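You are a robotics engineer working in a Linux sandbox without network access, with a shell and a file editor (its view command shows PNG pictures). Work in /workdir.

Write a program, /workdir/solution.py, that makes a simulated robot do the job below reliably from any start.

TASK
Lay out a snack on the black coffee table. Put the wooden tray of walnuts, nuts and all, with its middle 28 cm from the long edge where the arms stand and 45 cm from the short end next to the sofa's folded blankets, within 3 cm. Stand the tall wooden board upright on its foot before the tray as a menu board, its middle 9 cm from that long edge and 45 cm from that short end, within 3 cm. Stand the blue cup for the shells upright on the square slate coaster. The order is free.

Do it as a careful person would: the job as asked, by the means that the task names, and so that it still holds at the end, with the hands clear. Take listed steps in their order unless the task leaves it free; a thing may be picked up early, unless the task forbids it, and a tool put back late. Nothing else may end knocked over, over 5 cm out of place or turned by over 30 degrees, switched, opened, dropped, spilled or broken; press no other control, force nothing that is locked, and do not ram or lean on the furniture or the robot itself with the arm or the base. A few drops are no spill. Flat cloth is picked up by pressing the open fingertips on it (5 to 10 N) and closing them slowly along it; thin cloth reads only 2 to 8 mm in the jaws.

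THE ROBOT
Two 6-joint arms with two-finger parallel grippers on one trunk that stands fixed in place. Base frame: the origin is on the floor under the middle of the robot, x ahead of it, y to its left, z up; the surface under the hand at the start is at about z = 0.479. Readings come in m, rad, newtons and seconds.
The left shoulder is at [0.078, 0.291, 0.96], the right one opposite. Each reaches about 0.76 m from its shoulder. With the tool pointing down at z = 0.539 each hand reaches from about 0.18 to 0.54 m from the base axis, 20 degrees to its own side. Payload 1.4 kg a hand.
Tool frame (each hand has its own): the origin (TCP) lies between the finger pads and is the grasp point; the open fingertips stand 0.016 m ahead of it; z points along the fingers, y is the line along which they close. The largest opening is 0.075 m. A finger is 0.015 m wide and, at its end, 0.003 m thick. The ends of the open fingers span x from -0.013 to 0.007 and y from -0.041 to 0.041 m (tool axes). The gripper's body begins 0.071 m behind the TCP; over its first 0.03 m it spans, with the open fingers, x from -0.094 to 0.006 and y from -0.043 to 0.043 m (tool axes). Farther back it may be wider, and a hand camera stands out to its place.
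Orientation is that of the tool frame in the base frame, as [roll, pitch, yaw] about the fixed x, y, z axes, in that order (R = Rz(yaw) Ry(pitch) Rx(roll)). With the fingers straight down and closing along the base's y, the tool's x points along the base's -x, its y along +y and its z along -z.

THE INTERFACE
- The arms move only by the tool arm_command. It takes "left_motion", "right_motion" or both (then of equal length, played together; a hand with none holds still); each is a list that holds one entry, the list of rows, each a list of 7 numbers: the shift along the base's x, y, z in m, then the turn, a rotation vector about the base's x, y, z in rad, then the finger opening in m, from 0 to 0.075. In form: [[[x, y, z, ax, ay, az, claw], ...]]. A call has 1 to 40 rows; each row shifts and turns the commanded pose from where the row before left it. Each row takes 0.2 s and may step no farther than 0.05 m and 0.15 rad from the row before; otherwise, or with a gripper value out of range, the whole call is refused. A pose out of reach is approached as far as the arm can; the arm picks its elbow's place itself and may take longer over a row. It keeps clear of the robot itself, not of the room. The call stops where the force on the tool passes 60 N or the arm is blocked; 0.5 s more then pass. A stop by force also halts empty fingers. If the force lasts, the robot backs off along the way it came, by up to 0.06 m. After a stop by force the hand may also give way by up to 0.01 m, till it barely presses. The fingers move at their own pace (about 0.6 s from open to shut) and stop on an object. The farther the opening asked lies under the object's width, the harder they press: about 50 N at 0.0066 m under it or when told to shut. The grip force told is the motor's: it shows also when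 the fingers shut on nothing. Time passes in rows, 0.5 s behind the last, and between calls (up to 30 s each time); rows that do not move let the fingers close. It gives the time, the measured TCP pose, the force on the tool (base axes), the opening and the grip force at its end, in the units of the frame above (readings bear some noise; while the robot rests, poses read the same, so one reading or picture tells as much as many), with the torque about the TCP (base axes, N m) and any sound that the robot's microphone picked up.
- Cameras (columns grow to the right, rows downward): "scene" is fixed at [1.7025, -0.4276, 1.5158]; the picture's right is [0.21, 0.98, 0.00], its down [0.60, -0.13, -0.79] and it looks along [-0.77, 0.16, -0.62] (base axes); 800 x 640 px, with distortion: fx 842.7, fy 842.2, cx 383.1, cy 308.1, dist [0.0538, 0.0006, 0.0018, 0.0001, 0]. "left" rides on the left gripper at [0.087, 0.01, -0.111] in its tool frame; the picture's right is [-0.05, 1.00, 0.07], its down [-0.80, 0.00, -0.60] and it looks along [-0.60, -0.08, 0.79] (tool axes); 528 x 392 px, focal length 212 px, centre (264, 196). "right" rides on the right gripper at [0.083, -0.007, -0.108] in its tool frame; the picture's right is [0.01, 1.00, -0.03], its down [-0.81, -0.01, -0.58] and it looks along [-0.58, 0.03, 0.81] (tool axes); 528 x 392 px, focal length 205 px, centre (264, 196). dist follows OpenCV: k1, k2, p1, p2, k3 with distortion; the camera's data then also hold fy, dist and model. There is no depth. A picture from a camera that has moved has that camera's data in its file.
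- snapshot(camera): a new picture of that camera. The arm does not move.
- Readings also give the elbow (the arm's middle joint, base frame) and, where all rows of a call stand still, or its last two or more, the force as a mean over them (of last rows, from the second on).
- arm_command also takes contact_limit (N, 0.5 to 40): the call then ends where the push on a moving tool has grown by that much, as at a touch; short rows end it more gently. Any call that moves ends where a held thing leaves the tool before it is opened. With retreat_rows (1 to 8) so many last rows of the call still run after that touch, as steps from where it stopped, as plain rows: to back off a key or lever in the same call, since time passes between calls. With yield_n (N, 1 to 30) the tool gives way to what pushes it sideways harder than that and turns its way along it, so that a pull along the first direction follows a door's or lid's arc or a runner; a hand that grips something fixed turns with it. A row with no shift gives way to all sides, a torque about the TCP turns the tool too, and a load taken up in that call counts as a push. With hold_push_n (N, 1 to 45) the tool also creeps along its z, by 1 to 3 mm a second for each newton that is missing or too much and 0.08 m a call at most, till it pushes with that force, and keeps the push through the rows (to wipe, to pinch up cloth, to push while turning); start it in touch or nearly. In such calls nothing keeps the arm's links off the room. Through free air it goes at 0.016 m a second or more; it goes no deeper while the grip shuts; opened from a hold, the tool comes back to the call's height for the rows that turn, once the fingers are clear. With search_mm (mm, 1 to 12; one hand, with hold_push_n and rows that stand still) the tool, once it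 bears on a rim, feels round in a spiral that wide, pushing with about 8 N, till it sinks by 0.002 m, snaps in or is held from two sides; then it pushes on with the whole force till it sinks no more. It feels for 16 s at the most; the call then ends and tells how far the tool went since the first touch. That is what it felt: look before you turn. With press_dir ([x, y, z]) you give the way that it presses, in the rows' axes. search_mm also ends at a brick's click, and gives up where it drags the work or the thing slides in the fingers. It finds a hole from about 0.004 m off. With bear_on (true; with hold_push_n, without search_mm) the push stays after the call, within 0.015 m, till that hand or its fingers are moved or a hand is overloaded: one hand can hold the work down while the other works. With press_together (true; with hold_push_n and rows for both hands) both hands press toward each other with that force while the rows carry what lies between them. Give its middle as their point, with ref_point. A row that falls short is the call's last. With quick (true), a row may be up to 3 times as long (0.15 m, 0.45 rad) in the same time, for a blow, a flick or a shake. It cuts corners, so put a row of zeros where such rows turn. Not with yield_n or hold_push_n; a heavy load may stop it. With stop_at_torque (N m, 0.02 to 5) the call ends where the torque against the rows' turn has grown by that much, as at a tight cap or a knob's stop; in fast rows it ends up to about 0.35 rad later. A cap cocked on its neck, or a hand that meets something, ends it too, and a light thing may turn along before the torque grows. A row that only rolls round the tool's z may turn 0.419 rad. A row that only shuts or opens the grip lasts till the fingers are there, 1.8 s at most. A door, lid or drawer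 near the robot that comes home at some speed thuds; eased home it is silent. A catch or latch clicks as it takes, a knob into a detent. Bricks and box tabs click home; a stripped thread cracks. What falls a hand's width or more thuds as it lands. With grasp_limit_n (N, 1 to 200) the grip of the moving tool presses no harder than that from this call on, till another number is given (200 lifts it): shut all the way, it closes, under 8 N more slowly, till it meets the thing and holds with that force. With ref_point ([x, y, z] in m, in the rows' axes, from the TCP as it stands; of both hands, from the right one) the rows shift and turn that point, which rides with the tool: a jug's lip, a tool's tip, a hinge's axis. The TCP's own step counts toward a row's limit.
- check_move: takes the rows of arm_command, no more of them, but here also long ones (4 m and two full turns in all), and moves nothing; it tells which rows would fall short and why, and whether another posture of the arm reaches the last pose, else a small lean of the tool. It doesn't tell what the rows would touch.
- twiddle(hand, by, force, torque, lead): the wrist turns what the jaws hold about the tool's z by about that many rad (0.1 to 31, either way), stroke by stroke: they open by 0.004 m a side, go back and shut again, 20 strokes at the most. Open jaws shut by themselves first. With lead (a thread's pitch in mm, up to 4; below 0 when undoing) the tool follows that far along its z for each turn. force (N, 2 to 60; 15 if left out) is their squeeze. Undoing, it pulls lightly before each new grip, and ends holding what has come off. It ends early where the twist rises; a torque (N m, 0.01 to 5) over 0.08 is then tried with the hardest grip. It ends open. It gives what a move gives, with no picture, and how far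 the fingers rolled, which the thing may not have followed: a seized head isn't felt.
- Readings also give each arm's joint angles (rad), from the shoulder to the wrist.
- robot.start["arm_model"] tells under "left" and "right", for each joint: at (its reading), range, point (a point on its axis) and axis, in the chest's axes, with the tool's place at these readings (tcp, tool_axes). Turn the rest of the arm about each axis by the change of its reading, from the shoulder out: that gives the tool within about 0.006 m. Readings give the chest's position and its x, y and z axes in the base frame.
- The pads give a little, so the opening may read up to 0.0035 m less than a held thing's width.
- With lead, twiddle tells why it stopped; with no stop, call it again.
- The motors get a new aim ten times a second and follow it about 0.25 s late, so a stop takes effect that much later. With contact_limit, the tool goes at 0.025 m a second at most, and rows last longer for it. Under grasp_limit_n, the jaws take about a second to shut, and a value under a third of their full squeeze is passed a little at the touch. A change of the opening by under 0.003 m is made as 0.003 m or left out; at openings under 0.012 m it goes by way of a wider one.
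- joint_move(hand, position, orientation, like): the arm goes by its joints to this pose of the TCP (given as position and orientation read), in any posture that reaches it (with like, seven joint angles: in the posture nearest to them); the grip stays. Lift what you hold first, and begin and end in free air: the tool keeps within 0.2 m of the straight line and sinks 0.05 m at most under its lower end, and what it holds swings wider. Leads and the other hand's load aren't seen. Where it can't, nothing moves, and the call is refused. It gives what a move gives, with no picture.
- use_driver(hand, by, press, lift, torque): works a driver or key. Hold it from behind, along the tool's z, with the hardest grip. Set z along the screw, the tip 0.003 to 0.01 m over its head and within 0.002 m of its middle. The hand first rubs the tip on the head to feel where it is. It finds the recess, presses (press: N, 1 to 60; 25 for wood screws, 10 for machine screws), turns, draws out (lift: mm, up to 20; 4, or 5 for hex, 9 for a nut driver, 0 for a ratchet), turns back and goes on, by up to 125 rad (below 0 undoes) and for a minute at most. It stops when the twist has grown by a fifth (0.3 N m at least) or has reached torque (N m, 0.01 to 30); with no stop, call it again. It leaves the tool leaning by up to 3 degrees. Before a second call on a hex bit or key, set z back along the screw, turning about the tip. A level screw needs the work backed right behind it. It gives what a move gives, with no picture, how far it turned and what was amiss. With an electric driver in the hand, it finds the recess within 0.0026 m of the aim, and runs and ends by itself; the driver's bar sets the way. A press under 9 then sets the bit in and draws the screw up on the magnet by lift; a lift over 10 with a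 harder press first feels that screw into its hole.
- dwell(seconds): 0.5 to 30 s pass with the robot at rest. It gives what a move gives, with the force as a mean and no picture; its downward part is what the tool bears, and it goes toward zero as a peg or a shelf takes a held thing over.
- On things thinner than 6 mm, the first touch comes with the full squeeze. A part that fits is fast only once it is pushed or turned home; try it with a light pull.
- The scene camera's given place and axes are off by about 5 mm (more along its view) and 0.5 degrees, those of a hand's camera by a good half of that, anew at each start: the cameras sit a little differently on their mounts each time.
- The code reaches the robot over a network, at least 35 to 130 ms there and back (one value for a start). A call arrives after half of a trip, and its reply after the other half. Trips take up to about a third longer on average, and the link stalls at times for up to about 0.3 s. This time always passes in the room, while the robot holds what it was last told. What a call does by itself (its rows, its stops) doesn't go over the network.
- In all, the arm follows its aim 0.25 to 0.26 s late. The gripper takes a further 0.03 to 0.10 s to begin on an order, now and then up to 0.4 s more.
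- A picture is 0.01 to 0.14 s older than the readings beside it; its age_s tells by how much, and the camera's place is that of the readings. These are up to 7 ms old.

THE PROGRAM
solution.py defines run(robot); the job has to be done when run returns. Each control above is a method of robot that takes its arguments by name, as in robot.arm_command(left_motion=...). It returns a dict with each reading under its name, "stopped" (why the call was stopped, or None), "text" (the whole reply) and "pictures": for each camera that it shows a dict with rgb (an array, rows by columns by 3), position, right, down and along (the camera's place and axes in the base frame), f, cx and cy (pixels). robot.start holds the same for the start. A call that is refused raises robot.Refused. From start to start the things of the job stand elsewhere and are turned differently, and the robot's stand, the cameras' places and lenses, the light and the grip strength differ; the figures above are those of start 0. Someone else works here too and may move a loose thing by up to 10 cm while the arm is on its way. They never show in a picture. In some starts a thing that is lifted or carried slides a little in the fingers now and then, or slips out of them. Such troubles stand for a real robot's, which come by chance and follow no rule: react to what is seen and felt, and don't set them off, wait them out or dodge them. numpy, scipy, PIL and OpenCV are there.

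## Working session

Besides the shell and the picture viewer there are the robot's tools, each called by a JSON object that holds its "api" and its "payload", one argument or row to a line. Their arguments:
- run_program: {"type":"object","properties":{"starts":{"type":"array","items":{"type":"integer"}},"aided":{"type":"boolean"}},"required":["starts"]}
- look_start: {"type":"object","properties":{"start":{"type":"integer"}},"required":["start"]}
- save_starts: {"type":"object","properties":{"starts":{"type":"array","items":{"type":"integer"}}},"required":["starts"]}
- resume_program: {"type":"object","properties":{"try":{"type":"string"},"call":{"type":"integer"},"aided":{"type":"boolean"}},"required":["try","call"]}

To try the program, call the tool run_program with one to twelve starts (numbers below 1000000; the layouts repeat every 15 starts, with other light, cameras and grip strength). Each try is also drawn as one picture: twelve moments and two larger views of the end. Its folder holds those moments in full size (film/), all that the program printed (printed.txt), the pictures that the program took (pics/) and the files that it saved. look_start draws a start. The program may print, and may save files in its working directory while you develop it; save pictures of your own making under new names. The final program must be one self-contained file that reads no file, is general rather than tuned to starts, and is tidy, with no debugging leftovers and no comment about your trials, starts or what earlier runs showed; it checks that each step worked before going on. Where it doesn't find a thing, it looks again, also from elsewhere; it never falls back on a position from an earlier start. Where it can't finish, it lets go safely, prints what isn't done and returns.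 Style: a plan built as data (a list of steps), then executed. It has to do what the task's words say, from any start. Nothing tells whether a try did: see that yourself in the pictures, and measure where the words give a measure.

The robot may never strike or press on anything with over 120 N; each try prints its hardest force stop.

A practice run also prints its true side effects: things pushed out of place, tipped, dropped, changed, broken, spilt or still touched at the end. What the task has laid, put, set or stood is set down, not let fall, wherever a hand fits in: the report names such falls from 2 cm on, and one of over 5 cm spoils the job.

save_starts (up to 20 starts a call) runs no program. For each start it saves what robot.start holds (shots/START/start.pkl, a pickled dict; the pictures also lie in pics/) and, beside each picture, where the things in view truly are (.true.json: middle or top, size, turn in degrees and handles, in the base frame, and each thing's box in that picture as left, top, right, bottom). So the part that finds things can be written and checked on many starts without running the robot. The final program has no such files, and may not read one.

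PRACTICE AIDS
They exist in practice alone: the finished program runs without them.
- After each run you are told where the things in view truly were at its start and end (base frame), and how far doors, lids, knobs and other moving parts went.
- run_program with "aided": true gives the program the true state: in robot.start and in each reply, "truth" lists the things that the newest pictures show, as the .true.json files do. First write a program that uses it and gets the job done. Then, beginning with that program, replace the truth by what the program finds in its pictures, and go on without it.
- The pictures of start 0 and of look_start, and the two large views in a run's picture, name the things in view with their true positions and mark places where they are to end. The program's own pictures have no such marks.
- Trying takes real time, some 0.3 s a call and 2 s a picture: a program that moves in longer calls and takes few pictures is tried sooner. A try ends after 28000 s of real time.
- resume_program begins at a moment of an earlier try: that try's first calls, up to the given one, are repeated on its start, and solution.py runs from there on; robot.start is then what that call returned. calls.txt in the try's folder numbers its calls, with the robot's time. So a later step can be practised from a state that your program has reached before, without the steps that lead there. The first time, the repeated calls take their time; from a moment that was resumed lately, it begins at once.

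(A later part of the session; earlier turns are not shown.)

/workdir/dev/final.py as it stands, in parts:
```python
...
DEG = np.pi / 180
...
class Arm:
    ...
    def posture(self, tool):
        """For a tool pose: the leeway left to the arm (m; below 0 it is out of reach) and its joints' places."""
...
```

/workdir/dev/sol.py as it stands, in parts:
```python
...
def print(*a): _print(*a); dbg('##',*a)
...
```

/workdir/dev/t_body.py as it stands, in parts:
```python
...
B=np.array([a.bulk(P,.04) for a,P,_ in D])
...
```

```bash
cd /workdir && cat dev/p7_do.py
```

```text
# ---------------------------------------------------------------- carrying a transfer out

class Transfer:
    """One hand takes one thing, carries it low over the table and sets it down."""

    def __init__(self, room, name, grasp, place, onto=None):
        """The place moves along with the thing named by `onto`, if any."""
        self.room, self.name, self.handling = room, name, HANDLING[name]
        self.arm, self.grasp = grasp.arm, grasp.pose
        self.place, self.onto = place, onto

    @property
    def thing(self):
        return self.room.things[self.name]

    def goal(self):
        if not self.onto:
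            return self.place
        self.room.expect([self.onto])
        return Pose(self.room.things[self.onto].top, self.place.rot)

    def run(self):
        try:
            self.approach()
            self.take()
            self.carry()
            self.set_down(self.goal())
        finally:
            self.withdraw()

    def sight(self, roughly_known):
        """Measures the standing thing from the hand, and gives the picture."""
        expected = self.thing
        view = self.room.locate(self.arm, roughly_known=roughly_known)
        seen = fit_thing(view, expected, shift=(0.01, 0.01, 0.0015), lean=self.handling.wobble / 5,
                         resize=True, reaches=(20, 12, 6, 3, 2))
        dbg_view('sight', view, self.room, seen); dbg('  sight', (seen.pose.pos - expected.pose.pos) * 1000, seen.pose.tilt / DEG, seen.evidence) #DBG
        if seen.evidence < 0.27 or seen.pose.gap(expected.pose)[0] > 0.025:
            raise Trouble(f"the {self.name} is not under the hand")
        self.room.things[self.name] = replace(seen, evidence=expected.evidence)
        return view

    def approach(self):
        arm, room, around, expected = self.arm, self.room, self.room.others(), self.thing
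        hover = (self.thing.pose @ self.grasp).shifted(UP * HOVER)
        arm.opening, arm.may_lean = self.handling.opening, self.handling.tip
        arm.swing(arm.bearing(hover), hover)
        room.review(room.overview())
        room.expect([self.name])
        for name in room.moved(around):
            raise Trouble(f"the {name} has been moved")
        room.things[self.name] = expected
        view = self.sight(roughly_known=False)
        if self.name == "tray":
            self.avoid_nuts(find_nuts(view, self.thing))

        just_above = UP * (self.handling.depth + FINGERTIP + 0.008)
        arm.edge_to((self.thing.pose @ self.grasp).shifted(just_above + UP * 0.024), speed=0.07)
        self.sight(roughly_known=True)
        aim = (self.thing.pose @ self.grasp).shifted(just_above)
        arm.lower(aim)
        if arm.tool.gap(aim)[0] > self.handling.opening / 3:
            raise Trouble(f"the hand does not get over the {self.name}")

    def avoid_nuts(self, nuts):
        """Slides the grasp along the rim to where the inner finger has the most room."""
        closing = self.grasp.rot[:, 1]
        along = np.cross(UP, closing)
        finger = self.grasp((-0.003, -np.sign(self.grasp.pos @ closing) * 0.012, 0.006))

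        def merit(shift):
            places = finger + np.outer(shift + np.array([-0.008, 0, 0.008]), along)
            return length((nuts[:, None] - places)[..., :2]).min(initial=NUT_RADIUS + 0.008) - 0.25 * abs(shift)

        shift = max(np.arange(-0.026, 0.027, 0.002), key=merit)
        dbg('  nuts', len(nuts), shift, merit(shift) * 1000) #DBG
        self.grasp = self.grasp.shifted(shift * along)

    def take(self):
        arm, aim = self.arm, self.thing.pose @ self.grasp
        arm.lower(aim)
        dbg('  miss', (arm.tool.pos - aim.pos) * 1000) #DBG
        if arm.tool.gap(aim)[0] > 0.011:
            raise Trouble(f"the fingers do not get down on the {self.name}")
        arm.grip(0.0)
        dbg_truth('shut', self) #DBG
        self.check_hold()

        # The fingers centre the wall between them; along it the hold is where they closed.
        miss = self.grasp.inverse()(self.thing.pose.inverse()(arm.tool.pos))
        self.grasp = self.grasp @ Pose(miss * (1, 0, 1))
        lifted = Planner(self.room, self.name).carried(self.thing.pose) @ self.grasp
        arm.load, arm.load_at = self.handling.weight, self.grasp.inverse()(UP * self.thing.size[2] / 2)
        arm.move(lifted, speed=0.04)
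        dbg('  lift', (arm.tool.pos - lifted.pos) * 1000, turn_vector(arm.tool.rot @ lifted.rot.T) / DEG) #DBG

    def check_hold(self):
        low, high = self.handling.widths
        if not low < self.arm.width < high:
            raise Trouble(f"the fingers do not hold the {self.name}")

    def follow_hand(self):
        self.room.things[self.name] = self.thing.at(self.arm.tool @ self.grasp.inverse())

    def refit(self, view):
        """The held thing fitted to the hand's picture, from wherever it may have slid down to in the fingers."""
        thing, wobble = self.thing, self.handling.wobble
        if wobble:
            freedom = dict(shift=(0.003, 0.003, 0.003), lean=wobble, yaw=0.05, reaches=(20, 10, 5, 3, 2))
        else:
            freedom = dict(shift=(0.001, 0.001, 0.003), lean=0.005, yaw=0.02, reaches=(12, 6, 3, 2))
        slides = np.arange(4) / 4 * (self.handling.depth + FINGERTIP)
        fits = [fit_thing(view, thing.at(thing.pose.shifted(-UP * slide)), **freedom) for slide in slides]
        seen = max(fits, key=lambda fit: fit.evidence - 4 * length(fit.top - thing.top))
        return seen if wobble else seen.at(thing.pose.shifted(UP * (seen.top - thing.top)))

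    def watch(self):
        """Measures where the hand is and how the thing sits in the fingers."""
        room, arm = self.room, self.arm
        self.check_hold()
        self.follow_hand()
        overview = room.overview()
        room.review(overview, held=self.name)
        view = room.locate(arm, held=self.name, roughly_known=True)
        self.follow_hand()
        seen = self.refit(view)
        dbg_view('held', view, room, seen); dbg('  held', (seen.pose.pos - self.thing.pose.pos) * 1000, turn_vector(seen.pose.rot @ self.thing.pose.rot.T) / DEG, seen.evidence) #DBG
        if seen.evidence > 0.22:
            self.grasp = seen.pose.inverse() @ arm.tool
            self.follow_hand()

        # The scene camera tells best where it is over the table.
        seen = fit_thing(room.alone(overview, self.name), self.thing, (0.005, 0.005, 0), yaw=0, reaches=(10, 5, 2, 2))
        dbg('  scene', (seen.pose.pos - self.thing.pose.pos) * 1000, seen.evidence) #DBG
        if seen.evidence > 0.22:
            arm.error[:3] += seen.pose.pos - self.thing.pose.pos
            self.follow_hand()
        dbg_truth('watch', self) #DBG

    def carry(self):
        """Goes toward the goal in short steps, each of which makes up for the last, and looks again after a few."""
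        arm, room, first_hold = self.arm, self.room, self.grasp
        shallowest = min(first_hold.pos[2] + 0.013, self.thing.size[2] + 0.005)
        planner, path = None, []
        for _ in range(50):
            self.watch()
            if not planner or room.moved(planner.obstacles):
                planner = Planner(room, self.name)
                path = planner.path(arm, self.grasp, self.goal())
            if not path:
                return
            if self.grasp.pos[2] > shallowest or self.grasp.gap(first_hold)[1] > 12 * DEG:
                raise Trouble(f"the {self.name} has slid in the fingers")
            arm.check_lag()
            lifted = planner.carried(self.thing.pose)
            if self.thing.pose.pos[2] < lifted.pos[2] - 0.006:
                path.insert(0, lifted)
            width = arm.width
            for _ in path[:3]:
                pose = path.pop(0)
                arm.edge_to(pose @ self.grasp, speed=0.065)
                dbg('  step', (arm.tool.pos - (pose @ self.grasp).pos) * 1000, arm.tool.gap(pose @ self.grasp)[1] / DEG) #DBG
                self.follow_hand()
                felt_a_change = abs(arm.width - width) > 0.0002 or arm.tool.gap(pose @ self.grasp)[0] > 0.007
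                if felt_a_change or planner.nearness_to_coaster(pose) == 1:
                    break
        raise Trouble(f"the {self.name} does not get to its place")

    def set_down(self, place):
        """Lowers the thing, hands its weight over to what is under it and feels that it is borne."""
        arm, aim = self.arm, place @ self.grasp
        arm.lower(aim, speed=0.025)
        dbg_truth('low', self) #DBG
        arm.load = 0.0
        arm.move(aim.shifted(-UP * 0.003), speed=0.03)
        for _ in range(6):
            height = arm.tool.pos[2]
            arm.edge_to(Pose((*arm.tool.pos[:2], height - 0.004), arm.tool.rot), speed=0.02)
            dbg('  feel', (arm.tool.pos - aim.pos) * 1000, (height - arm.tool.pos[2]) * 1000, arm.reply[arm.side + '_ft_force']) #DBG
            if height - arm.tool.pos[2] < 0.002:
                break
        arm.move(Pose(arm.tool.pos - UP * 0.002, aim.rot), speed=0.03)
        dbg_truth('set', self) #DBG
        self.follow_hand()
        arm.grip(self.handling.opening)

    def withdraw(self):
        """Leaves the thing standing, wherever it has got to, and takes the hand away."""
        arm, table = self.arm, self.room.table
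        if not arm.opening:
            if arm.load and arm.width > self.handling.widths[0]:
                self.follow_hand()
                with contextlib.suppress(Trouble):
                    self.set_down(Pose.level(*self.thing.pose.pos[:2], table.pos[2], self.thing.pose.yaw))
            arm.load = 0.0
            arm.grip(self.handling.opening)
        self.room.things[self.name] = self.thing.at(self.room.standing(self.name, self.thing.pose))
        arm.rise(table.pos[2] + self.thing.size[2] + HOVER)
        dbg_truth('free', self) #DBG
        arm.park()


# ---------------------------------------------------------------- the job

@dataclass(frozen=True)
class Step:
    """Where one thing is to stand: on another one, or by its middle's distances from the table's edges."""
    name: str
    onto: str = None
    from_edge: float = 0.0      # the long edge where the arms stand
    from_end: float = 0.0       # the short end next to the blankets
    turns: tuple = ((0, 0.0),)  # (degrees against the table, cost)
    within: float = 0.02
    leeway: float = 0.01        # by how much the aim may give way to reach and to neighbours

    @property
    def needs(self):
        return [name for name in (self.name, self.onto) if name]

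    def middle(self, room):
        if self.onto:
            return room.things[self.onto].top
        u, v = TABLE_HALF + LEG_OVERHANG
        return room.table((self.from_edge - u, v - self.from_end, 0))

    def goals(self, room):
        """The (pose, cost) pairs that would do, the best first."""
        middle, thing = self.middle(room), room.things[self.name]
        yaw = room.table.yaw if thing.kind.period else thing.pose.yaw
        shifts = [(np.zeros(3), 0.0)]
        if not self.onto:
            shifts += [(room.table.rot @ shift, 1.0) for shift in ring(self.leeway, 0, 8)]
        return [(Pose.level(*(middle + shift), yaw + degrees * DEG), cost + extra)
                for shift, extra in shifts for degrees, cost in self.turns]

    def miss(self, room):
        return length((room.things[self.name].pose.pos - self.middle(room))[:2])

    def done(self, room):
        return room.missing.isdisjoint(self.needs) and self.miss(room) < self.within


def either_way(*turns):
    return tuple((degrees + half, cost) for degrees, cost in turns for half in (0, 180))


PLAN = [
    Step("tray", from_edge=0.28, from_end=0.45, turns=either_way((0, 0), (-10, 2), (10, 2))),
    Step("cup", onto="coaster", within=0.016, turns=((0, 0), (-30, 0.3), (30, 0.3), (-60, 1), (60, 1))),
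    Step("board", from_edge=0.09, from_end=0.45, turns=either_way((0, 0), (-30, 5), (30, 5), (-60, 8), (60, 8))),
]
OUT_OF_THE_WAY = [      # for a thing that blocks the step of another
    Step("board", from_edge=0.15, from_end=0.13, turns=either_way((90, 0), (0, 1)), leeway=0.04),
    Step("cup", from_edge=0.08, from_end=0.82, turns=((0, 0), (-40, 0.3), (40, 0.3)), leeway=0.02),
]
ATTEMPTS = 7
ROUNDS = 3


def next_transfer(room, step, failed):
    """What to move next for the step: (step served, grasp, place, whether it is only a stopover)."""
    choice = Planner(room, step.name).transfer(step.goals(room), failed)
    if choice:
        return step, *choice
    for aside in OUT_OF_THE_WAY:
        if (aside.name != step.name and aside.name in room.things
                and Planner(room, step.name, ignoring=aside.name).transfer(step.goals(room))):
            choice = Planner(room, aside.name).transfer(aside.goals(room))
            if choice:
                return aside, *choice
    return None


def carry_out(room, step):
    """Works on a step until the cameras show it done or the attempts are used up."""
    failed = []
    for _ in range(ATTEMPTS):
        room.survey(step.needs)
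        room.expect(step.needs)
        dbg('STEP', step.name, 'miss', step.miss(room) * 1000) #DBG
        if step.done(room):
            return
        choice = next_transfer(room, step, failed)
        if not choice:
            room.missing |= {step.name, "box"}      # they may have been mistaken, so they are searched for anew
            raise Trouble(f"no hand has a clear way to move the {step.name}")
        served, grasp, place, stopover = choice
        dbg(' plan', served.name, grasp.arm.side, room.table.inverse()(place.pos) * 1000, stopover, grasp.pose.pos * 1000, 180 - grasp.pose.tilt / DEG, [int(grasp.arm.posture(grasp.arm.reading(p @ grasp.pose))[0] * 1000) for p in (room.things[served.name].pose, place)]) #DBG
        try:
            Transfer(room, served.name, grasp, place, None if stopover else served.onto).run()
        except Trouble as trouble:
            print(f"{served.name}: {trouble}; looking again")
            failed.append(grasp)


def run(robot):
    arms = [Arm(robot, "right"), Arm(robot, "left")]
    room = Room(robot, arms)
    try:
        for arm in arms:
            arm.rise(TRAVEL_HEIGHT - 0.04)
            arm.park()
        room.find_table()
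        room.survey(KINDS)
        for _ in range(ROUNDS):
            for step in PLAN:
                try:
                    carry_out(room, step)
                except Trouble as trouble:
                    print(f"{step.name}: {trouble}")
            room.survey()
            if all(step.done(room) for step in PLAN):
                break
    except Trouble as trouble:
        print(f"stopping: {trouble}")
    for step in PLAN:
        if step.done(room):
            print(f"{step.name}: done, {1000 * step.miss(room):.0f} mm from its mark")
        else:
            print(f"{step.name}: NOT done")
    dbg_end(robot) #DBG
```

```bash
cd /workdir && cat dev/t_body.py dev/t_body2.py dev/t_body3.py dev/e3.py dev/t_plan.py dev/t_end3.py; cat dev/p1_base.py; cat dev/build.sh; cat dev/ed.py
```

```text
from t_all import *
import re,collections
from scipy.optimize import least_squares
np.set_printoptions(precision=3)
room,_=setup(83); A=dict(zip(('right','left'),room.arms)); C=collections.Counter(); D=[]; O=[]
for side,p,Rm,t in pickle.load(open('../runs/030_start83/body.pkl','rb')):
    m=re.search(r'\(row (\d+): ([^;]*); short by ([\d.]+) m',t)
    C[m and (m[2],m[1]=='1')]+=1
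    if m and m[1]!='1':
        P=Pose(p-(.007*(int(m[1])-1)-min(float(m[3]),.01),0,0),Rm)
        (D if 'body' in m[2] else O).append((A[side],P,m[2]))
B=np.array([a.bulk(P,.04) for a,P,_ in D])
if __name__=='__main__':
  print(C); print([(t[:14],P.pos,round(1000*a.posture(P)[0])) for a,P,t in O if a.posture(P)[0]>.006][:8])
  def gaps(x):
    b=B[:,5:]
    shelf=np.hypot(np.maximum(b[...,0]-x[0],0),np.maximum(np.maximum(x[1]-b[...,2],b[...,2]-x[2]),0))-b[...,3]
    col=np.hypot(b[...,0],b[...,1])-x[3]-b[...,3]
    return shelf,col
  f=lambda x:np.minimum(*gaps(x)).min(1)
  r=least_squares(f,[.13,.85,.92,.07],loss='soft_l1',f_scale=.005); e=f(r.x); print(r.x,np.percentile(e,[0,5,50,95,99,100]))
  sh,co=gaps(r.x); k=np.minimum(sh,co).argmin(1); print(collections.Counter(zip(k.tolist(),(sh.min(1)<co.min(1)).tolist())))
  for i in np.argsort(-e)[:8]: print(D[i][0].side,D[i][1].pos,round(e[i],3),k[i],B[i,5+k[i]],sh[i].min()<co[i].min())
from t_body import *
Z=np.array([P.pos[2] for _,P,_ in D]); B=B[Z<.86]; D=[d for d,z in zip(D,Z) if z<.86]
def gaps(x):
    b=B[:,9:]
    shelf=np.hypot(np.maximum(b[...,0]-x[0],0),np.maximum(np.maximum(x[1]-b[...,2],b[...,2]-.96),0))-b[...,3]
    col=np.hypot(b[...,0],b[...,1])-x[2]-b[...,3]
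    return shelf,col
f=lambda x:np.minimum(*gaps(x)).min(1)
r=least_squares(f,[.15,.83,.11],loss='soft_l1',f_scale=.005); e=f(r.x); print(r.x,np.percentile(e,[0,5,50,95,99,100]))
sh,co=gaps(r.x); k=9+np.minimum(sh,co).argmin(1); s=sh.min(1)<co.min(1)
for j in np.unique(k):
  for t in (0,1):
    m=(k==j)&(s==t)
    if m.any(): print(j,t,m.sum(),np.percentile(e[m],[0,50,100]))
for i in np.argsort(-e)[:5]: print(D[i][0].side,D[i][1].pos,round(e[i],3),k[i],B[i,k[i]],s[i])
from t_body import *
from draw import save
im=np.full((520,1500,3),255,np.uint8)
Z=np.array([P.pos[2] for _,P,_ in D])
def px(k,x,z): return int(500*k+(x-.0)*1600),int((1.08-z)*1250)
for (a,P,_),b in zip(D,B):
    if P.pos[2]>.86: continue
    rest=np.delete(b,[16,17,18,19,20],0)[9:]; rest=rest[(rest[:,2]+rest[:,3]>.8)&(rest[:,2]-rest[:,3]<.92)]
    other=len(rest) and (rest[:,0]-rest[:,3]).min()<.18
    c=(200,200,200) if other else (255,0,0) if a.side=='right' else (0,0,255)
    cv2.circle(im,px(0,b[16,0],b[16,2]),2,c,-1)
    cv2.circle(im,px(1,b[12,0],b[12,2]),2,(0,0,0),-1)
    cv2.circle(im,(px(2,b[16,0],0)[0],int(260+b[16,1]*420)),2,c,-1)
for k in range(3):
    for x in np.arange(0.05,.3,.05): cv2.line(im,px(k,x,1.08),px(k,x,.66),(0,200,0),1); cv2.putText(im,'%.2f'%x,px(k,x,1.06),0,.4,(0,0,0))
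for z in np.arange(.7,1.06,.05): cv2.line(im,px(0,0,z),px(2,0,z),(0,200,0),1); cv2.putText(im,'%.2f'%z,px(0,0,z),0,.4,(0,0,0))
save('show.png',im)
import numpy as np, itertools, pickle
from scipy.spatial.transform import Rotation as Ro
def run(robot):
    out=[]; rng=np.random.default_rng(0)
    for k in range(700):
        side=('right','left')[k%2]; sg=(-1,1)[k%2]
        p0=np.array(robot.start[side+'_position']); R0=Ro.from_euler('xyz',robot.start[side+'_orientation'])
        y=sg*rng.uniform(-.08,.48); z=rng.uniform(.5,.98); pitch=np.radians(rng.uniform(-8,42))
        b=np.arctan2(y-sg*.296,.3-.06); h=b+rng.uniform(-1,1)*(1.4 if k%3==0 else .5)
        R=Ro.from_rotvec([0,0,h])*Ro.from_rotvec([0,-pitch,0])*Ro.from_matrix(np.diag([-1.,1,-1]))
        p=np.array([.40,y,z])
        rows=[[*(p-p0),*(R*R0.inv()).as_rotvec(),.04]]+[[-.007,0,0,0,0,0,.04]]*36
        try: r=robot.check_move(**{side+'_motion':[[[float(v) for v in q] for q in rows]]})
        except robot.Refused as e: r={'text':'REF '+str(e)}
        if k<2: print({a:str(b)[:500] for a,b in r.items()})
        out.append((side,p,R.as_matrix(),r['text']))
    pickle.dump(out,open('body.pkl','wb'))
from common import *; import sol; from sol import *; import time
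TT=pickle.load(open('tables.pkl','rb')); L=[]
sol.dbg=lambda *a: L.append(a)
sol.dbg_view=lambda *a:0
class R: pass
def setup(s):
    d,th=load(s); r=R(); r.start=d; arms=[Arm(r,'right'),Arm(r,'left')]; room=Room(r,arms); room.table,lev=TT[s]
    room.search(View(d['pictures']['scene']).moved(lev))
    for a in arms: room.locate(a,a.first_view)
    return room
if __name__=='__main__':
  for s in range(15,30):
    room=setup(s); out=''
    for st in PLAN:
        for k in range(4):
            if st.done(room): break
            t=time.time(); L.clear(); c=next_transfer(room,st,[])
            if not c: out+=' NONE'; break
            sv,g,pl,stop=c; Planner(room,sv.name).path(g.arm,g.pose,pl)
            out+='\n   %s %s %s stop=%d g=%s pitch %d lee %s cost %s t%.1f %s'%(sv.name,g.arm.side,(1000*room.table.inverse()(pl.pos))[:2].round(),stop,(1000*g.pose.pos[:2]).round(),180.1-g.pose.tilt/DEG,[int(g.arm.posture(g.arm.reading(p@g.pose))[0]*1000) for p in (room.things[sv.name].pose,pl)],[round(float(x[1]),1) for x in L if x[0] in('direct','stopover')],time.time()-t,np.round(L[-1][2:],2).tolist()) if sv.name=='tray' or L[0][1]>1.5 or L[-1][3]>1 else ''
            room.things[sv.name]=room.things[sv.name].at(pl)
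    sol._print(s%15,out[1:])
from t_all import *
from draw import overlay,save
RM=pickle.load(open('rooms.pkl','rb'))
def views(s):
    room,th=setup(s); room.things,hp=RM[s]; vs=[room.overview()]
    for a,p in zip(room.arms,hp): a.first_view.pose=p; vs.append(a.first_view)
    return room,vs
if __name__=='__main__':
  ims=[]
  for s in map(int,sys.argv[1:]):
    room,vs=views(s)
    for v in vs: print(s,[(round(float(a),2),int(1000*b)) for a,b in table_middles(v,room.table,1)[:5]])
    ims.append(np.hstack([overlay(v,room.table,list(room.things.values()),sc=1.5) for v in vs[1:]]))
  save('show.png',np.vstack(ims[:2]))
"""Lays out a snack on the coffee table: the nut tray, the menu board and the cup for the shells.

The scene camera finds the table and the things on it by fitting their outlines. The hand cameras
tell where the fingers truly are before each grasp and each set-down.
"""
import contextlib
import copy
import itertools
from dataclasses import dataclass, replace

import cv2
import numpy as np
from scipy import ndimage
from scipy.spatial.transform import Rotation

UP = np.array([0.0, 0.0, 1.0])
DEG = np.pi / 180

TABLE_HALF = np.array([0.355, 0.6])     # half the top, across and along
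TABLE_SEAMS = (-0.1775, 0.0, 0.1775)    # joints between its planks
LEG_CORNER = (0.277, 0.521)             # the inner corner of a leg's top, which shows among the planks
LEG_OVERHANG = 0.005                    # the legs' tops stand out beyond the planks
TABLE_Z_ROUGHLY = 0.48


# ---------------------------------------------------------------- geometry

def turn(vector):
    return Rotation.from_rotvec(vector).as_matrix()


def turn_vector(matrix):
    return Rotation.from_matrix(matrix).as_rotvec()


def wrap(angle, period=2 * np.pi):
    return (angle + period / 2) % period - period / 2


def ramp(value, low, high):
    return np.clip((value - low) / (high - low), 0.0, 1.0)


def length(vectors):
    return np.linalg.norm(vectors, axis=-1)


class Pose:
    """A rigid motion. `pose(points)` maps points out of its frame, `a @ b` chains two."""

    def __init__(self, pos=(0.0, 0.0, 0.0), rot=np.eye(3)):
        self.pos = np.array(pos, float)
        self.rot = np.array(rot, float)

    @staticmethod
    def level(x, y, z, yaw):
        return Pose((x, y, z), turn(UP * yaw))

    def __call__(self, points):
        return np.asarray(points) @ self.rot.T + self.pos

    def __matmul__(self, other):
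        return Pose(self(other.pos), self.rot @ other.rot)

    def inverse(self):
        return Pose(-self.pos @ self.rot, self.rot.T)

    def shifted(self, by):
        return Pose(self.pos + by, self.rot)

    def toward(self, other, share):
        rot = turn(share * turn_vector(other.rot @ self.rot.T)) @ self.rot
        return Pose(self.pos + share * (other.pos - self.pos), rot)

    def gap(self, other):
        """Distance and angle to another pose."""
        return length(other.pos - self.pos), length(turn_vector(other.rot @ self.rot.T))

    @property
    def yaw(self):
        return np.arctan2(self.rot[1, 0], self.rot[0, 0])


def nudge(six, pivot):
    """The motion that turns by six[3:] about the pivot and then shifts by six[:3]."""
    rot = turn(six[3:6])
    return Pose(pivot - rot @ pivot + six[:3], rot)


cd /workdir/dev; cat p[0-9]_*.py debug.py > sol.py
cat p[0-9]_*.py | grep -v '#DBG' > final.py
[ "$1" = dbg ] && cp sol.py ../solution.py
[ "$1" = final ] && cp final.py ../solution.py
python3 -c "import ast;ast.parse(open('sol.py').read());ast.parse(open('final.py').read())"
def sub(f,*pairs):
    s=open(f).read()
    for a,b in zip(pairs[::2],pairs[1::2]):
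        assert s.count(a)==1,(f,a,s.count(a))
        s=s.replace(a,b)
    open(f,'w').write(s)
def between(f,a,b,new):
    s=open(f).read(); assert s.count(a)==1,(f,a,s.count(a)); i=s.index(a); j=s.index(b,i) if b else len(s)
    open(f,'w').write(s[:i]+new+s[j:])
```

```bash
cd /workdir && cat dev/p5_room.py; cat dev/debug.py; ls runs | tail -30
```

```text
# ---------------------------------------------------------------- what is where

class Room:
    """The table and the things on it as last seen, in the frame of the levelled scene camera."""

    def __init__(self, robot, arms):
        self.robot, self.arms = robot, arms
        self.table, self.levelling = None, Pose()
        self.things = {}
        self.missing = set(KINDS)       # not seen yet, or not where they were last seen

    def others(self, *names):
        return [thing for name, thing in self.things.items() if name not in names]

    def moved(self, things):
        """The names of those of these earlier sightings that no longer hold."""
        return [thing.name for thing in things if self.things[thing.name].pose.gap(thing.pose)[0] > 0.02]

    def alone(self, view, name):
        """The view without the things that could hide or be taken for the named one."""
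        others = self.others(name, "coaster", *self.missing)
        return view.without([solid for thing in others for solid in thing.solids()])

    def standing(self, name, pose):
        """The pose of a thing that stands upright at this place: on the table, or the cup on the coaster."""
        height, coaster = self.table.pos[2], self.things.get("coaster")
        if name == "cup" and coaster and length((pose.pos - coaster.pose.pos)[:2]) < coaster.size[0] / 2:
            height += coaster.size[2]
        return Pose.level(*pose.pos[:2], height, pose.yaw)

    def overview(self):
        view = View(self.robot.snapshot(camera="scene")["pictures"]["scene"]).moved(self.levelling)
        return view.without([solid for arm in self.arms for solid in arm.solids(own_camera=False)])

    def find_table(self):
        """Looks for the table, if need be again with an arm drawn elsewhere."""
        for arm in (None, None, *self.arms):
            if arm:
                arm.swing(100 * DEG * np.sign(arm.hub[1]))
            view = self.overview()
            options = table_options(view)
            if len(options) > 1:
                options.sort(key=lambda option: -self.assume(*option))
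            if options:
                score, table, levelled = options[0]
                self.levelling = levelled.pose @ view.pose.inverse()
                self.assume(score, table, levelled)
                return
        raise Trouble("the table is not to be seen")

    def assume(self, score, table, view):
        """Finds the things and the hands for this pose of the table; adds to its score what the hands see of it."""
        self.table, self.things, self.missing = table, {}, set(KINDS)
        self.search(view)
        from_hands = [ends_score(self.locate(arm, arm.first_view), table) for arm in self.arms]
        dbg('option', table.pos * 1000, score, *from_hands) #DBG
        return score + sum(from_hands)

    def search(self, view):
        """Looks all over the table for the missing things, and takes the plainest find first."""
        while self.missing:
            finds = [find_thing(self.alone(view, name), self.table, name) for name in sorted(self.missing)]
            finds = [thing for thing in finds if thing and share_in_sight(view, thing) > 0.5]
            if not finds:
                return
            thing = max(finds, key=lambda find: find.evidence)
            self.things[thing.name] = thing
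            self.missing.remove(thing.name)
            dbg('found', thing.name, self.table.inverse()(thing.pose.pos) * 1000, thing.size * 1000, thing.evidence) #DBG

    def review(self, view, measure=False, held=None):
        """Checks that each thing is where it was, and searches round there for those that are not."""
        for thing in self.others(held):
            name, own = thing.name, self.alone(view, thing.name)
            in_sight = 1.0 if name in self.missing else share_in_sight(own, thing)
            if in_sight < 0.3:
                continue
            sure = 0.7 * thing.evidence
            seen = fit_thing(own, thing.at(self.standing(name, thing.pose)))
            found = seen.evidence < sure and find_thing(own, self.table, name, thing.pose.pos)
            if seen.evidence < sure: dbg('doubt', name, in_sight, seen.evidence, thing.evidence, found and (self.table.inverse()(found.pose.pos) * 1000, found.evidence)) #DBG
            if found and found.evidence > seen.evidence + 0.08:
                seen = fit_thing(own, thing.at(found.pose))
            if seen.evidence > sure or (seen.evidence > 0.5 * thing.evidence and in_sight > 0.7):
                self.missing.discard(name)
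                if measure or seen.pose.gap(thing.pose)[0] > 0.008:
                    self.things[name] = thing.at(seen.pose)
            elif in_sight > 0.7:
                self.missing.add(name)
                dbg('lost', name) #DBG
        dbg_view('review', view, self) #DBG

    def survey(self, needed=()):
        """With the arms out of the way, measures everything; the hands look for what is needed and missing."""
        def examine(view):
            self.review(view, measure=True)
            self.search(view)

        for arm in self.arms:
            arm.park()
        examine(self.overview())
        for arm, bearing in itertools.product(self.arms, (-25 * DEG, 10 * DEG)):
            if self.missing.isdisjoint(needed):
                return
            bearing *= np.sign(arm.hub[1])
            arm.swing(bearing, Pose(arm.aloft(bearing).pos, pointing(bearing, 0)))
            from_hand = self.locate(arm)
            arm.park()
            examine(self.overview())
            if not self.missing.isdisjoint(needed):
                examine(from_hand)

    def expect(self, names):
        for name in self.missing.intersection(names):
            raise Trouble(f"the {name} is not to be seen standing on the table")

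    def locate(self, arm, view=None, held=None, roughly_known=False):
        """Finds where the hand truly is from its picture of the table, and gives that picture."""
        view = view or arm.look()
        tool = view.pose @ arm.mount.inverse()
        read = arm.reading(tool)
        around = view.without(self.things[held].solids()) if held else view
        marks = [thing for thing in self.others(held, *self.missing)
                 if (view.pose.inverse()(thing.corners())[:, 2] > 0.01).all()]
        table_corners, table_edges = table_model()
        groups = [self.table(table_corners)] + [thing.corners() for thing in marks]
        corners, firsts = np.vstack(groups), np.cumsum([len(group) for group in groups])

        def fit(guess, shift, angle, reaches):
            def motion(x):
                return nudge(x, guess.pos) @ guess @ tool.inverse()

            def edges_at(x):
                moved = view.moved(motion(x))
                return table_edges + [edge for thing, first in zip(marks, firsts) for edge in thing.edges(moved, first)]

            spread = [shift, shift, 0 if held else shift, angle, angle, angle]  # a load hides the clues to height
            x, evidence, _ = fit_edges(around, lambda x: motion(x).inverse()(corners), edges_at, spread, reaches)
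            return evidence, motion(x) @ tool

        if roughly_known:
            fits = [fit(tool, 0.004, 0.02, reaches) for reaches in ((8, 4, 2, 2), (18, 9, 4, 2, 2))]
        else:
            fits = [fit(guess, 0.008, 0.06, reaches) for guess in (tool, read)
                    for reaches in ((30, 20, 12, 6, 3, 2), (14, 8, 4, 2))]
            if max(evidence for evidence, _ in fits) < 0.24:
                fits += [fit(Pose(read.pos, turn(lean) @ read.rot), 0.008, 0.06, (20, 12, 6, 3, 2))
                         for lean in ring(5 * DEG, 0, 8)]
        evidence, true = max(fits, key=lambda pair: pair[0])
        error = np.r_[true.pos - read.pos, turn_vector(true.rot @ read.rot.T)]
        if evidence > 0.17 and length(error[:3]) < 0.05 and length(error[3:]) < 12 * DEG:
            arm.error = error
            view.pose = true @ arm.mount
        dbg_view('loc', view, self); dbg('  loc', error[:3] * 1000, error[3:] / DEG, np.array([100 * f[0] for f in fits])) #DBG
        return view




# ---- debug
import pickle
np.set_printoptions(precision=1,suppress=True,linewidth=200)
_N={'tray':'nut tray','board':'bread board on its foot','cup':'stoneware cup','coaster':'slate coaster'}
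_cnt=[0]; _last=[]
def dbg(*a):
    with open('dbg.txt','a') as f: f.write(' '.join('%.3g'%x if isinstance(x,(float,np.floating)) else str(x) for x in a)+(' V%s'%_last if _last else '')+'\n')
    _last.clear()
_print=print
def print(*a): _print(*a); dbg('##',*a)
def dbg_view(tag,v,room,thing=None):
    _cnt[0]+=1
    with open('views.pkl','ab') as f:
        pickle.dump((_cnt[0],tag,int(v.rgb.astype(int).sum()),(v.pose.pos,v.pose.rot),np.packbits(v.free>0),(room.table.pos,room.table.rot),[(t.name,t.pose.pos,t.pose.rot,t.size) for t in room.things.values()],thing and (thing.name,thing.pose.pos,thing.pose.rot,thing.size)),f)
    if thing or tag=='review': _last.append(_cnt[0])
def dbg_truth(tag,tr):
    arm=tr.arm; t=tr.room.things.get(tr.name); s=''
    if t is not None:
        p=arm.tool@tr.grasp.inverse() if not arm.opening else t.pose
        s='est %s tilt %.1f'%(1000*tr.room.table.inverse()(p(UP*t.size[2]/2)),p.tilt/DEG)
    if 'truth' in arm.robot.start:
        T=([Pose.level(*x['top'],(x['yaw']+90)*DEG) for x in arm.robot.start['truth'] if x['name']=='coffee table top']+[tr.room.table])[0]
        for x in arm.robot.snapshot(camera=arm.side)['truth']:
            if x['name']==_N[tr.name]: s+=' TRUE %s tilt %s low %.0f'%(1000*T.inverse()(x['centre']),x['tilt'],1000*(x['foot_top_z'][0]-T.pos[2]))
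    dbg('  *',tag,'t',arm.reply['clock'],'w',arm.width*1000,s)
def dbg_end(robot):
    robot.snapshot(camera='scene')

def dbg_call(arm,rows,reply):
    c=arm.command
    for r in rows: c=Pose(c.pos+r[:3],turn(r[3:6])@c.rot)
    with open('moves.txt','a') as f:
        f.write('%.1f %s n%d read-cmd %s %s lee %.0f F %s w %.1f | %s\n'%(reply['clock'],arm.side,len(rows),(arm.read.pos-c.pos)*1000,turn_vector(arm.read.rot@c.rot.T)/DEG,arm.posture(c)[0]*1000,reply[arm.side+'_ft_force'],arm.width*1000,reply['text'].split('clock')[0].replace('\n',' ')))
    with open('texts.txt','a') as f: f.write(reply['text']+'\n\n')
Pose.tilt=property(lambda self:np.arccos(np.clip(self.rot[2, 2], -1, 1)))
026_start167
026_start168
026_start184
026_start188
026_start193
027_start200
027_start201
027_start202
027_start203
027_start204
027_start205
027_start206
027_start207
027_start208
027_start209
028_start210
028_start211
028_start212
028_start213
028_start214
028_start3007
028_start41252
028_start50003
028_start612348
028_start777777
028_start820009
028_start999990
029_start210
029_start999990
030_start83
```

```bash
cd /workdir/dev && export OMP_NUM_THREADS=1 && python3 t_body3.py && python3 t_body2.py; grep -n "reach" ../runs/029_start999990/moves.txt | cut -c1-420; grep -n "reach" ../runs/029_start210/moves.txt | cut -c1-420 | head; cat ../runs/028_start210/printed.txt | head -20; cat t_all.py
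```

```text
[0.158 0.8   0.066] [-0.042 -0.025 -0.004  0.014  0.018  0.023]
9 1 25 [-0.007  0.002  0.013]
10 1 19 [-0.02  -0.001  0.01 ]
11 1 32 [-0.024  0.006  0.014]
12 1 153 [-0.04   0.01   0.015]
13 1 12 [-0.025  0.     0.019]
15 1 2 [-0.042 -0.034 -0.025]
16 1 196 [-0.025 -0.009  0.017]
21 1 5 [-0.016  0.006  0.022]
25 1 4 [-0.01  -0.006  0.023]
31 1 4 [-0.008  0.009  0.02 ]
35 1 5 [-0.002  0.002  0.016]
left [0.231 0.393 0.704] 0.023 25 [0.196 0.401 0.816 0.016] True
left [0.23 0.09 0.72] 0.022 21 [0.196 0.016 0.805 0.016] True
left [0.244 0.175 0.816] 0.021 21 [0.195 0.089 0.879 0.016] True
left [0.234 0.244 0.789] 0.02 31 [0.194 0.285 0.848 0.016] True
right [ 0.226 -0.265  0.684] 0.019 13 [ 0.219 -0.342  0.837  0.042] True
cup: the right arm is out of reach; looking again
cup: the right arm is out of reach
board: the right arm is out of reach
stopping: the right arm is out of reach
tray: done, 7 mm from its mark
cup: NOT done
board: NOT done
from common import *; import sol; from sol import *; from builtins import print
from t_things import truth_thing,N
from multiprocessing import Pool
sol.dbg=sol.dbg_view=lambda *a:0
TT=pickle.load(open('tables.pkl','rb'))
class R: pass
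def setup(s):
    d,th=load(s); r=R(); r.start=d; arms=[Arm(r,'right'),Arm(r,'left')]; room=Room(r,arms); room.table,room.levelling=TT[s]
    r.snapshot=lambda camera:d
    return room,th
def job(s):
    room,th=setup(s); T=room.table; o,Rm=tframe(th); T0=Pose(o,Rm)@Pose((0,-0.003,0)); out={}
    v=room.overview(); room.search(v)
    if any(abs(a.parking)<1.1 for a in room.arms): print(s,'parking',[a.parking/DEG for a in room.arms])
    for n in KINDS:
        t=room.things.get(n); c=oth=0
        g=n!='box' and N[n] in th and truth_thing(n,th[N[n]])
        vis=g and share_in_sight(room.alone(v,n),g.at(T@T0.inverse()@g.pose))
        if t is None: print(s,n,'none',vis); continue
        if n=='box' and length(T.inverse()(t.pose.pos)-(.18,0,0))>.05: print(s,'box at',1000*T.inverse()(t.pose.pos))
        if n=='box': out[n]=np.r_[0,0,0,1000*t.size,100*c,100*t.evidence,0,0]; continue
        if not g: continue
        a=T.inverse()@t.pose; b=T0.inverse()@g.pose
        e=np.r_[1000*(a.pos-b.pos)[:2],wrap(a.yaw-b.yaw,t.kind.period)/DEG if t.kind.period else 0,1000*(t.size-g.size),100*c,100*t.evidence,100*(c+3*t.evidence-oth),100*vis]
        out[n]=e
        if length(e[:2])>(8 if n!='board' else 14) or abs(e[2])>3 or abs(e[5])>14 or e[7]<33: print(s,n,e)
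    return out
if __name__=='__main__':
    with Pool(2) as p: O=p.map(job,[s for s in sorted(TT) if s>=int((sys.argv[1:]+[0])[0])],chunksize=2)
    for n in KINDS: e=np.array([o[n] for o in O if n in o]); print(n,len(e),'med',np.median(e,0),'\n   sd',e.std(0),'\n   min',e.min(0))
```

View /workdir/view/show.png

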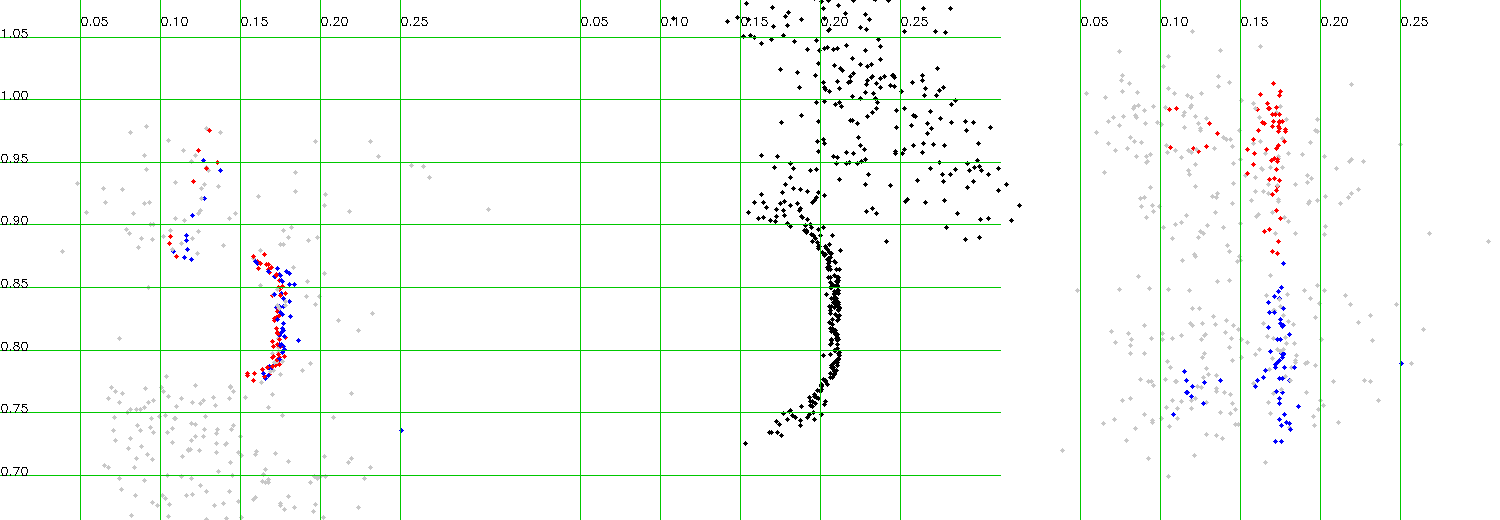

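```bash
cd /workdir/dev && export OMP_NUM_THREADS=1 && cat > t_body4.py <<'EOF'
from t_body import *
Z=np.array([P.pos[2] for _,P,_ in D]); B=B[Z<.86]; D=[d for d,z in zip(D,Z) if z<.86]
def need(b,R,X0=.15,zc=.825,h=.03,s=3):
    dz=np.abs(b[...,2]-zc)-h
    return X0+R-s*np.maximum(dz-.75*R,0)-b[...,0]
for name,idx,m in (('all',list(range(9,B.shape[1])),.022),('nocam',[i for i in range(9,B.shape[1]) if i!=16],.026),('nocam',[i for i in range(9,B.shape[1]) if i!=16],.03)):
    b=B[:,idx]; n=need(b,b[...,3]+m); e=n.max(1); k=np.array(idx)[n.argmax(1)]
    print(name,m,1000*np.percentile(e,[0,1,5,25,50,75,95,100]))
    for j in np.unique(k): print('    ',j,(k==j).sum(),1000*np.percentile(e[k==j],[0,50,100]))
# own points
def pts(a,P):
    _,(sh,el,kn,wr,mo)=a.posture(P)
    return np.array([kn,wr,mo,P(a.mount.pos),*P([(x,y,-.076) for x in (-.084,0) for y in (-.035,.035)])])
Q=np.array([pts(a,P) for a,P,_ in D])
for R in ([.068,.07,.06,.042,.05,.05,.05,.05],[.068,.075,0,.042,0,0,0,0]):
    n=need(Q,np.array(R)); e=n.max(1); k=n.argmax(1)
    print(R,1000*np.percentile(e,[0,1,5,25,50,75,95,100]))
    for j in np.unique(k): print('    ',j,(k==j).sum(),1000*np.percentile(e[k==j],[0,50,100]))
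    for i in np.argsort(e)[:4]: print(D[i][0].side,D[i][1].pos,round(e[i],3),k[i],Q[i,k[i]],(D[i][1].yaw+np.pi)/DEG)
EOF
python3 t_body4.py
```

```text
all 0.022 [-69.389 -24.65   -6.806   4.587  19.082  28.432  90.722 157.916]
     9 10 [ 8.456 12.935 19.78 ]
     10 4 [ 3.996  4.724 14.591]
     11 19 [ 1.304 15.555 42.312]
     12 143 [ 0.294  5.293 38.413]
     13 9 [ 4.986 16.468 22.054]
     15 1 [21.94 21.94 21.94]
     16 221 [ -5.64   26.709 157.916]
     21 2 [-7.569 -7.28  -6.99 ]
     25 2 [-8.441  5.381 19.204]
     30 1 [-3.455 -3.455 -3.455]
     31 2 [-5.954 -2.195  1.564]
     35 5 [-6.558 -3.16  28.339]
     36 1 [-6.771 -6.771 -6.771]
     37 2 [-11.262  -5.902  -0.541]
     38 5 [-32.072  -3.075   4.484]
     39 17 [-36.67   -7.448  18.107]
     40 7 [-24.087  -8.832  -5.05 ]
     41 6 [-69.389  -4.949   4.944]
nocam 0.026 [-65.389 -20.65   -2.806   5.339   9.587  21.024  65.295 136.63 ]
     9 10 [12.456 16.935 23.78 ]
     10 6 [ 7.996 10.417 18.591]
     11 15 [ 5.304 19.555 46.312]
     12 154 [ 4.294  9.674 51.413]
     13 15 [ 7.047 13.673 25.288]
     15 1 [25.94 25.94 25.94]
     18 4 [24.068 25.818 29.734]
     19 8 [27.59  42.18  52.969]
     20 176 [ -5.715   9.541 136.63 ]
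     21 3 [-3.569 -2.99  28.534]
     25 2 [-4.441  9.381 23.204]
     30 2 [ 0.545  7.967 15.388]
     31 10 [-1.954  2.136 17.103]
     35 10 [-8.475 -0.17  32.339]
     36 2 [-2.771  0.046  2.864]
     37 2 [-7.262 -1.902  3.459]
     38 7 [-28.072   0.925   8.484]
     39 19 [-32.67    0.158  22.107]
     40 6 [-20.087  -1.524   4.691]
     41 5 [-65.389   1.081   8.944]
nocam 0.03 [-57.524 -15.396   2.166   9.429  13.791  25.465  74.29  140.63 ]
     9 11 [13.972 20.687 27.78 ]
     10 7 [10.713 13.445 22.591]
     11 14 [ 9.304 14.439 50.312]
     12 153 [ 8.294 13.744 58.457]
     13 14 [12.986 17.374 29.288]
     15 1 [29.94 29.94 29.94]
     19 13 [32.877 40.59  63.996]
     20 182 [-14.852  13.815 140.63 ]
     21 2 [0.431 0.72  1.01 ]
     25 2 [-0.441 13.381 27.204]
     30 1 [4.545 4.545 4.545]
     31 8 [ 2.046  6.898 21.103]
     35 11 [-11.978   7.366  36.339]
     36 2 [1.229 4.991 8.754]
     37 2 [-3.262  2.098  7.459]
     38 9 [-24.072   5.1    14.518]
     39 19 [-57.524   4.166  26.107]
     40 3 [-16.087   2.196   2.95 ]
     41 3 [ 5.081  9.831 12.944]
[0.068, 0.07, 0.06, 0.042, 0.05, 0.05, 0.05, 0.05] [-120.886  -89.519  -35.73     7.567   11.892   22.84    74.29   140.63 ]
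     0 184 [ 5.592 11.23  56.457]
     1 20 [ 9.047 18.536 27.912]
     3 183 [-120.886   14.842  140.63 ]
     4 4 [-60.699   6.704  38.529]
     5 5 [-34.887   5.54   33.202]
     6 27 [-104.413    8.755   27.576]
     7 34 [-93.584  -4.635  47.493]
right [ 0.252 -0.257  0.856] -0.121 3 [ 0.146 -0.298  0.942] 16.984104392833242
left [0.208 0.057 0.859] -0.104 6 [0.188 0.094 0.931] 242.4550031419112
right [ 0.201 -0.405  0.857] -0.095 6 [ 0.173 -0.426  0.933] 311.8516021633255
right [ 0.182 -0.2    0.857] -0.094 7 [ 0.172 -0.167  0.933] 15.391237638921112
[0.068, 0.075, 0, 0.042, 0, 0, 0, 0] [-227.922 -183.766  -92.35     7.343   11.81    22.45    74.29   140.63 ]
     0 170 [ 5.592 11.264 56.457]
     1 47 [-16.492  17.984  50.244]
     3 236 [-227.922   11.69   140.63 ]
     4 2 [-223.199 -169.757 -116.314]
     5 2 [-197.387 -190.222 -183.058]
left [0.208 0.057 0.859] -0.228 3 [0.26  0.155 0.94 ] 242.4550031419112
left [0.213 0.043 0.848] -0.223 4 [ 0.162 -0.031  0.925] 258.48936222690986
right [ 0.211 -0.402  0.843] -0.216 3 [ 0.197 -0.317  0.957] 273.71950747747076
left [0.215 0.427 0.837] -0.197 5 [0.162 0.498 0.917] 103.5441981617691
```

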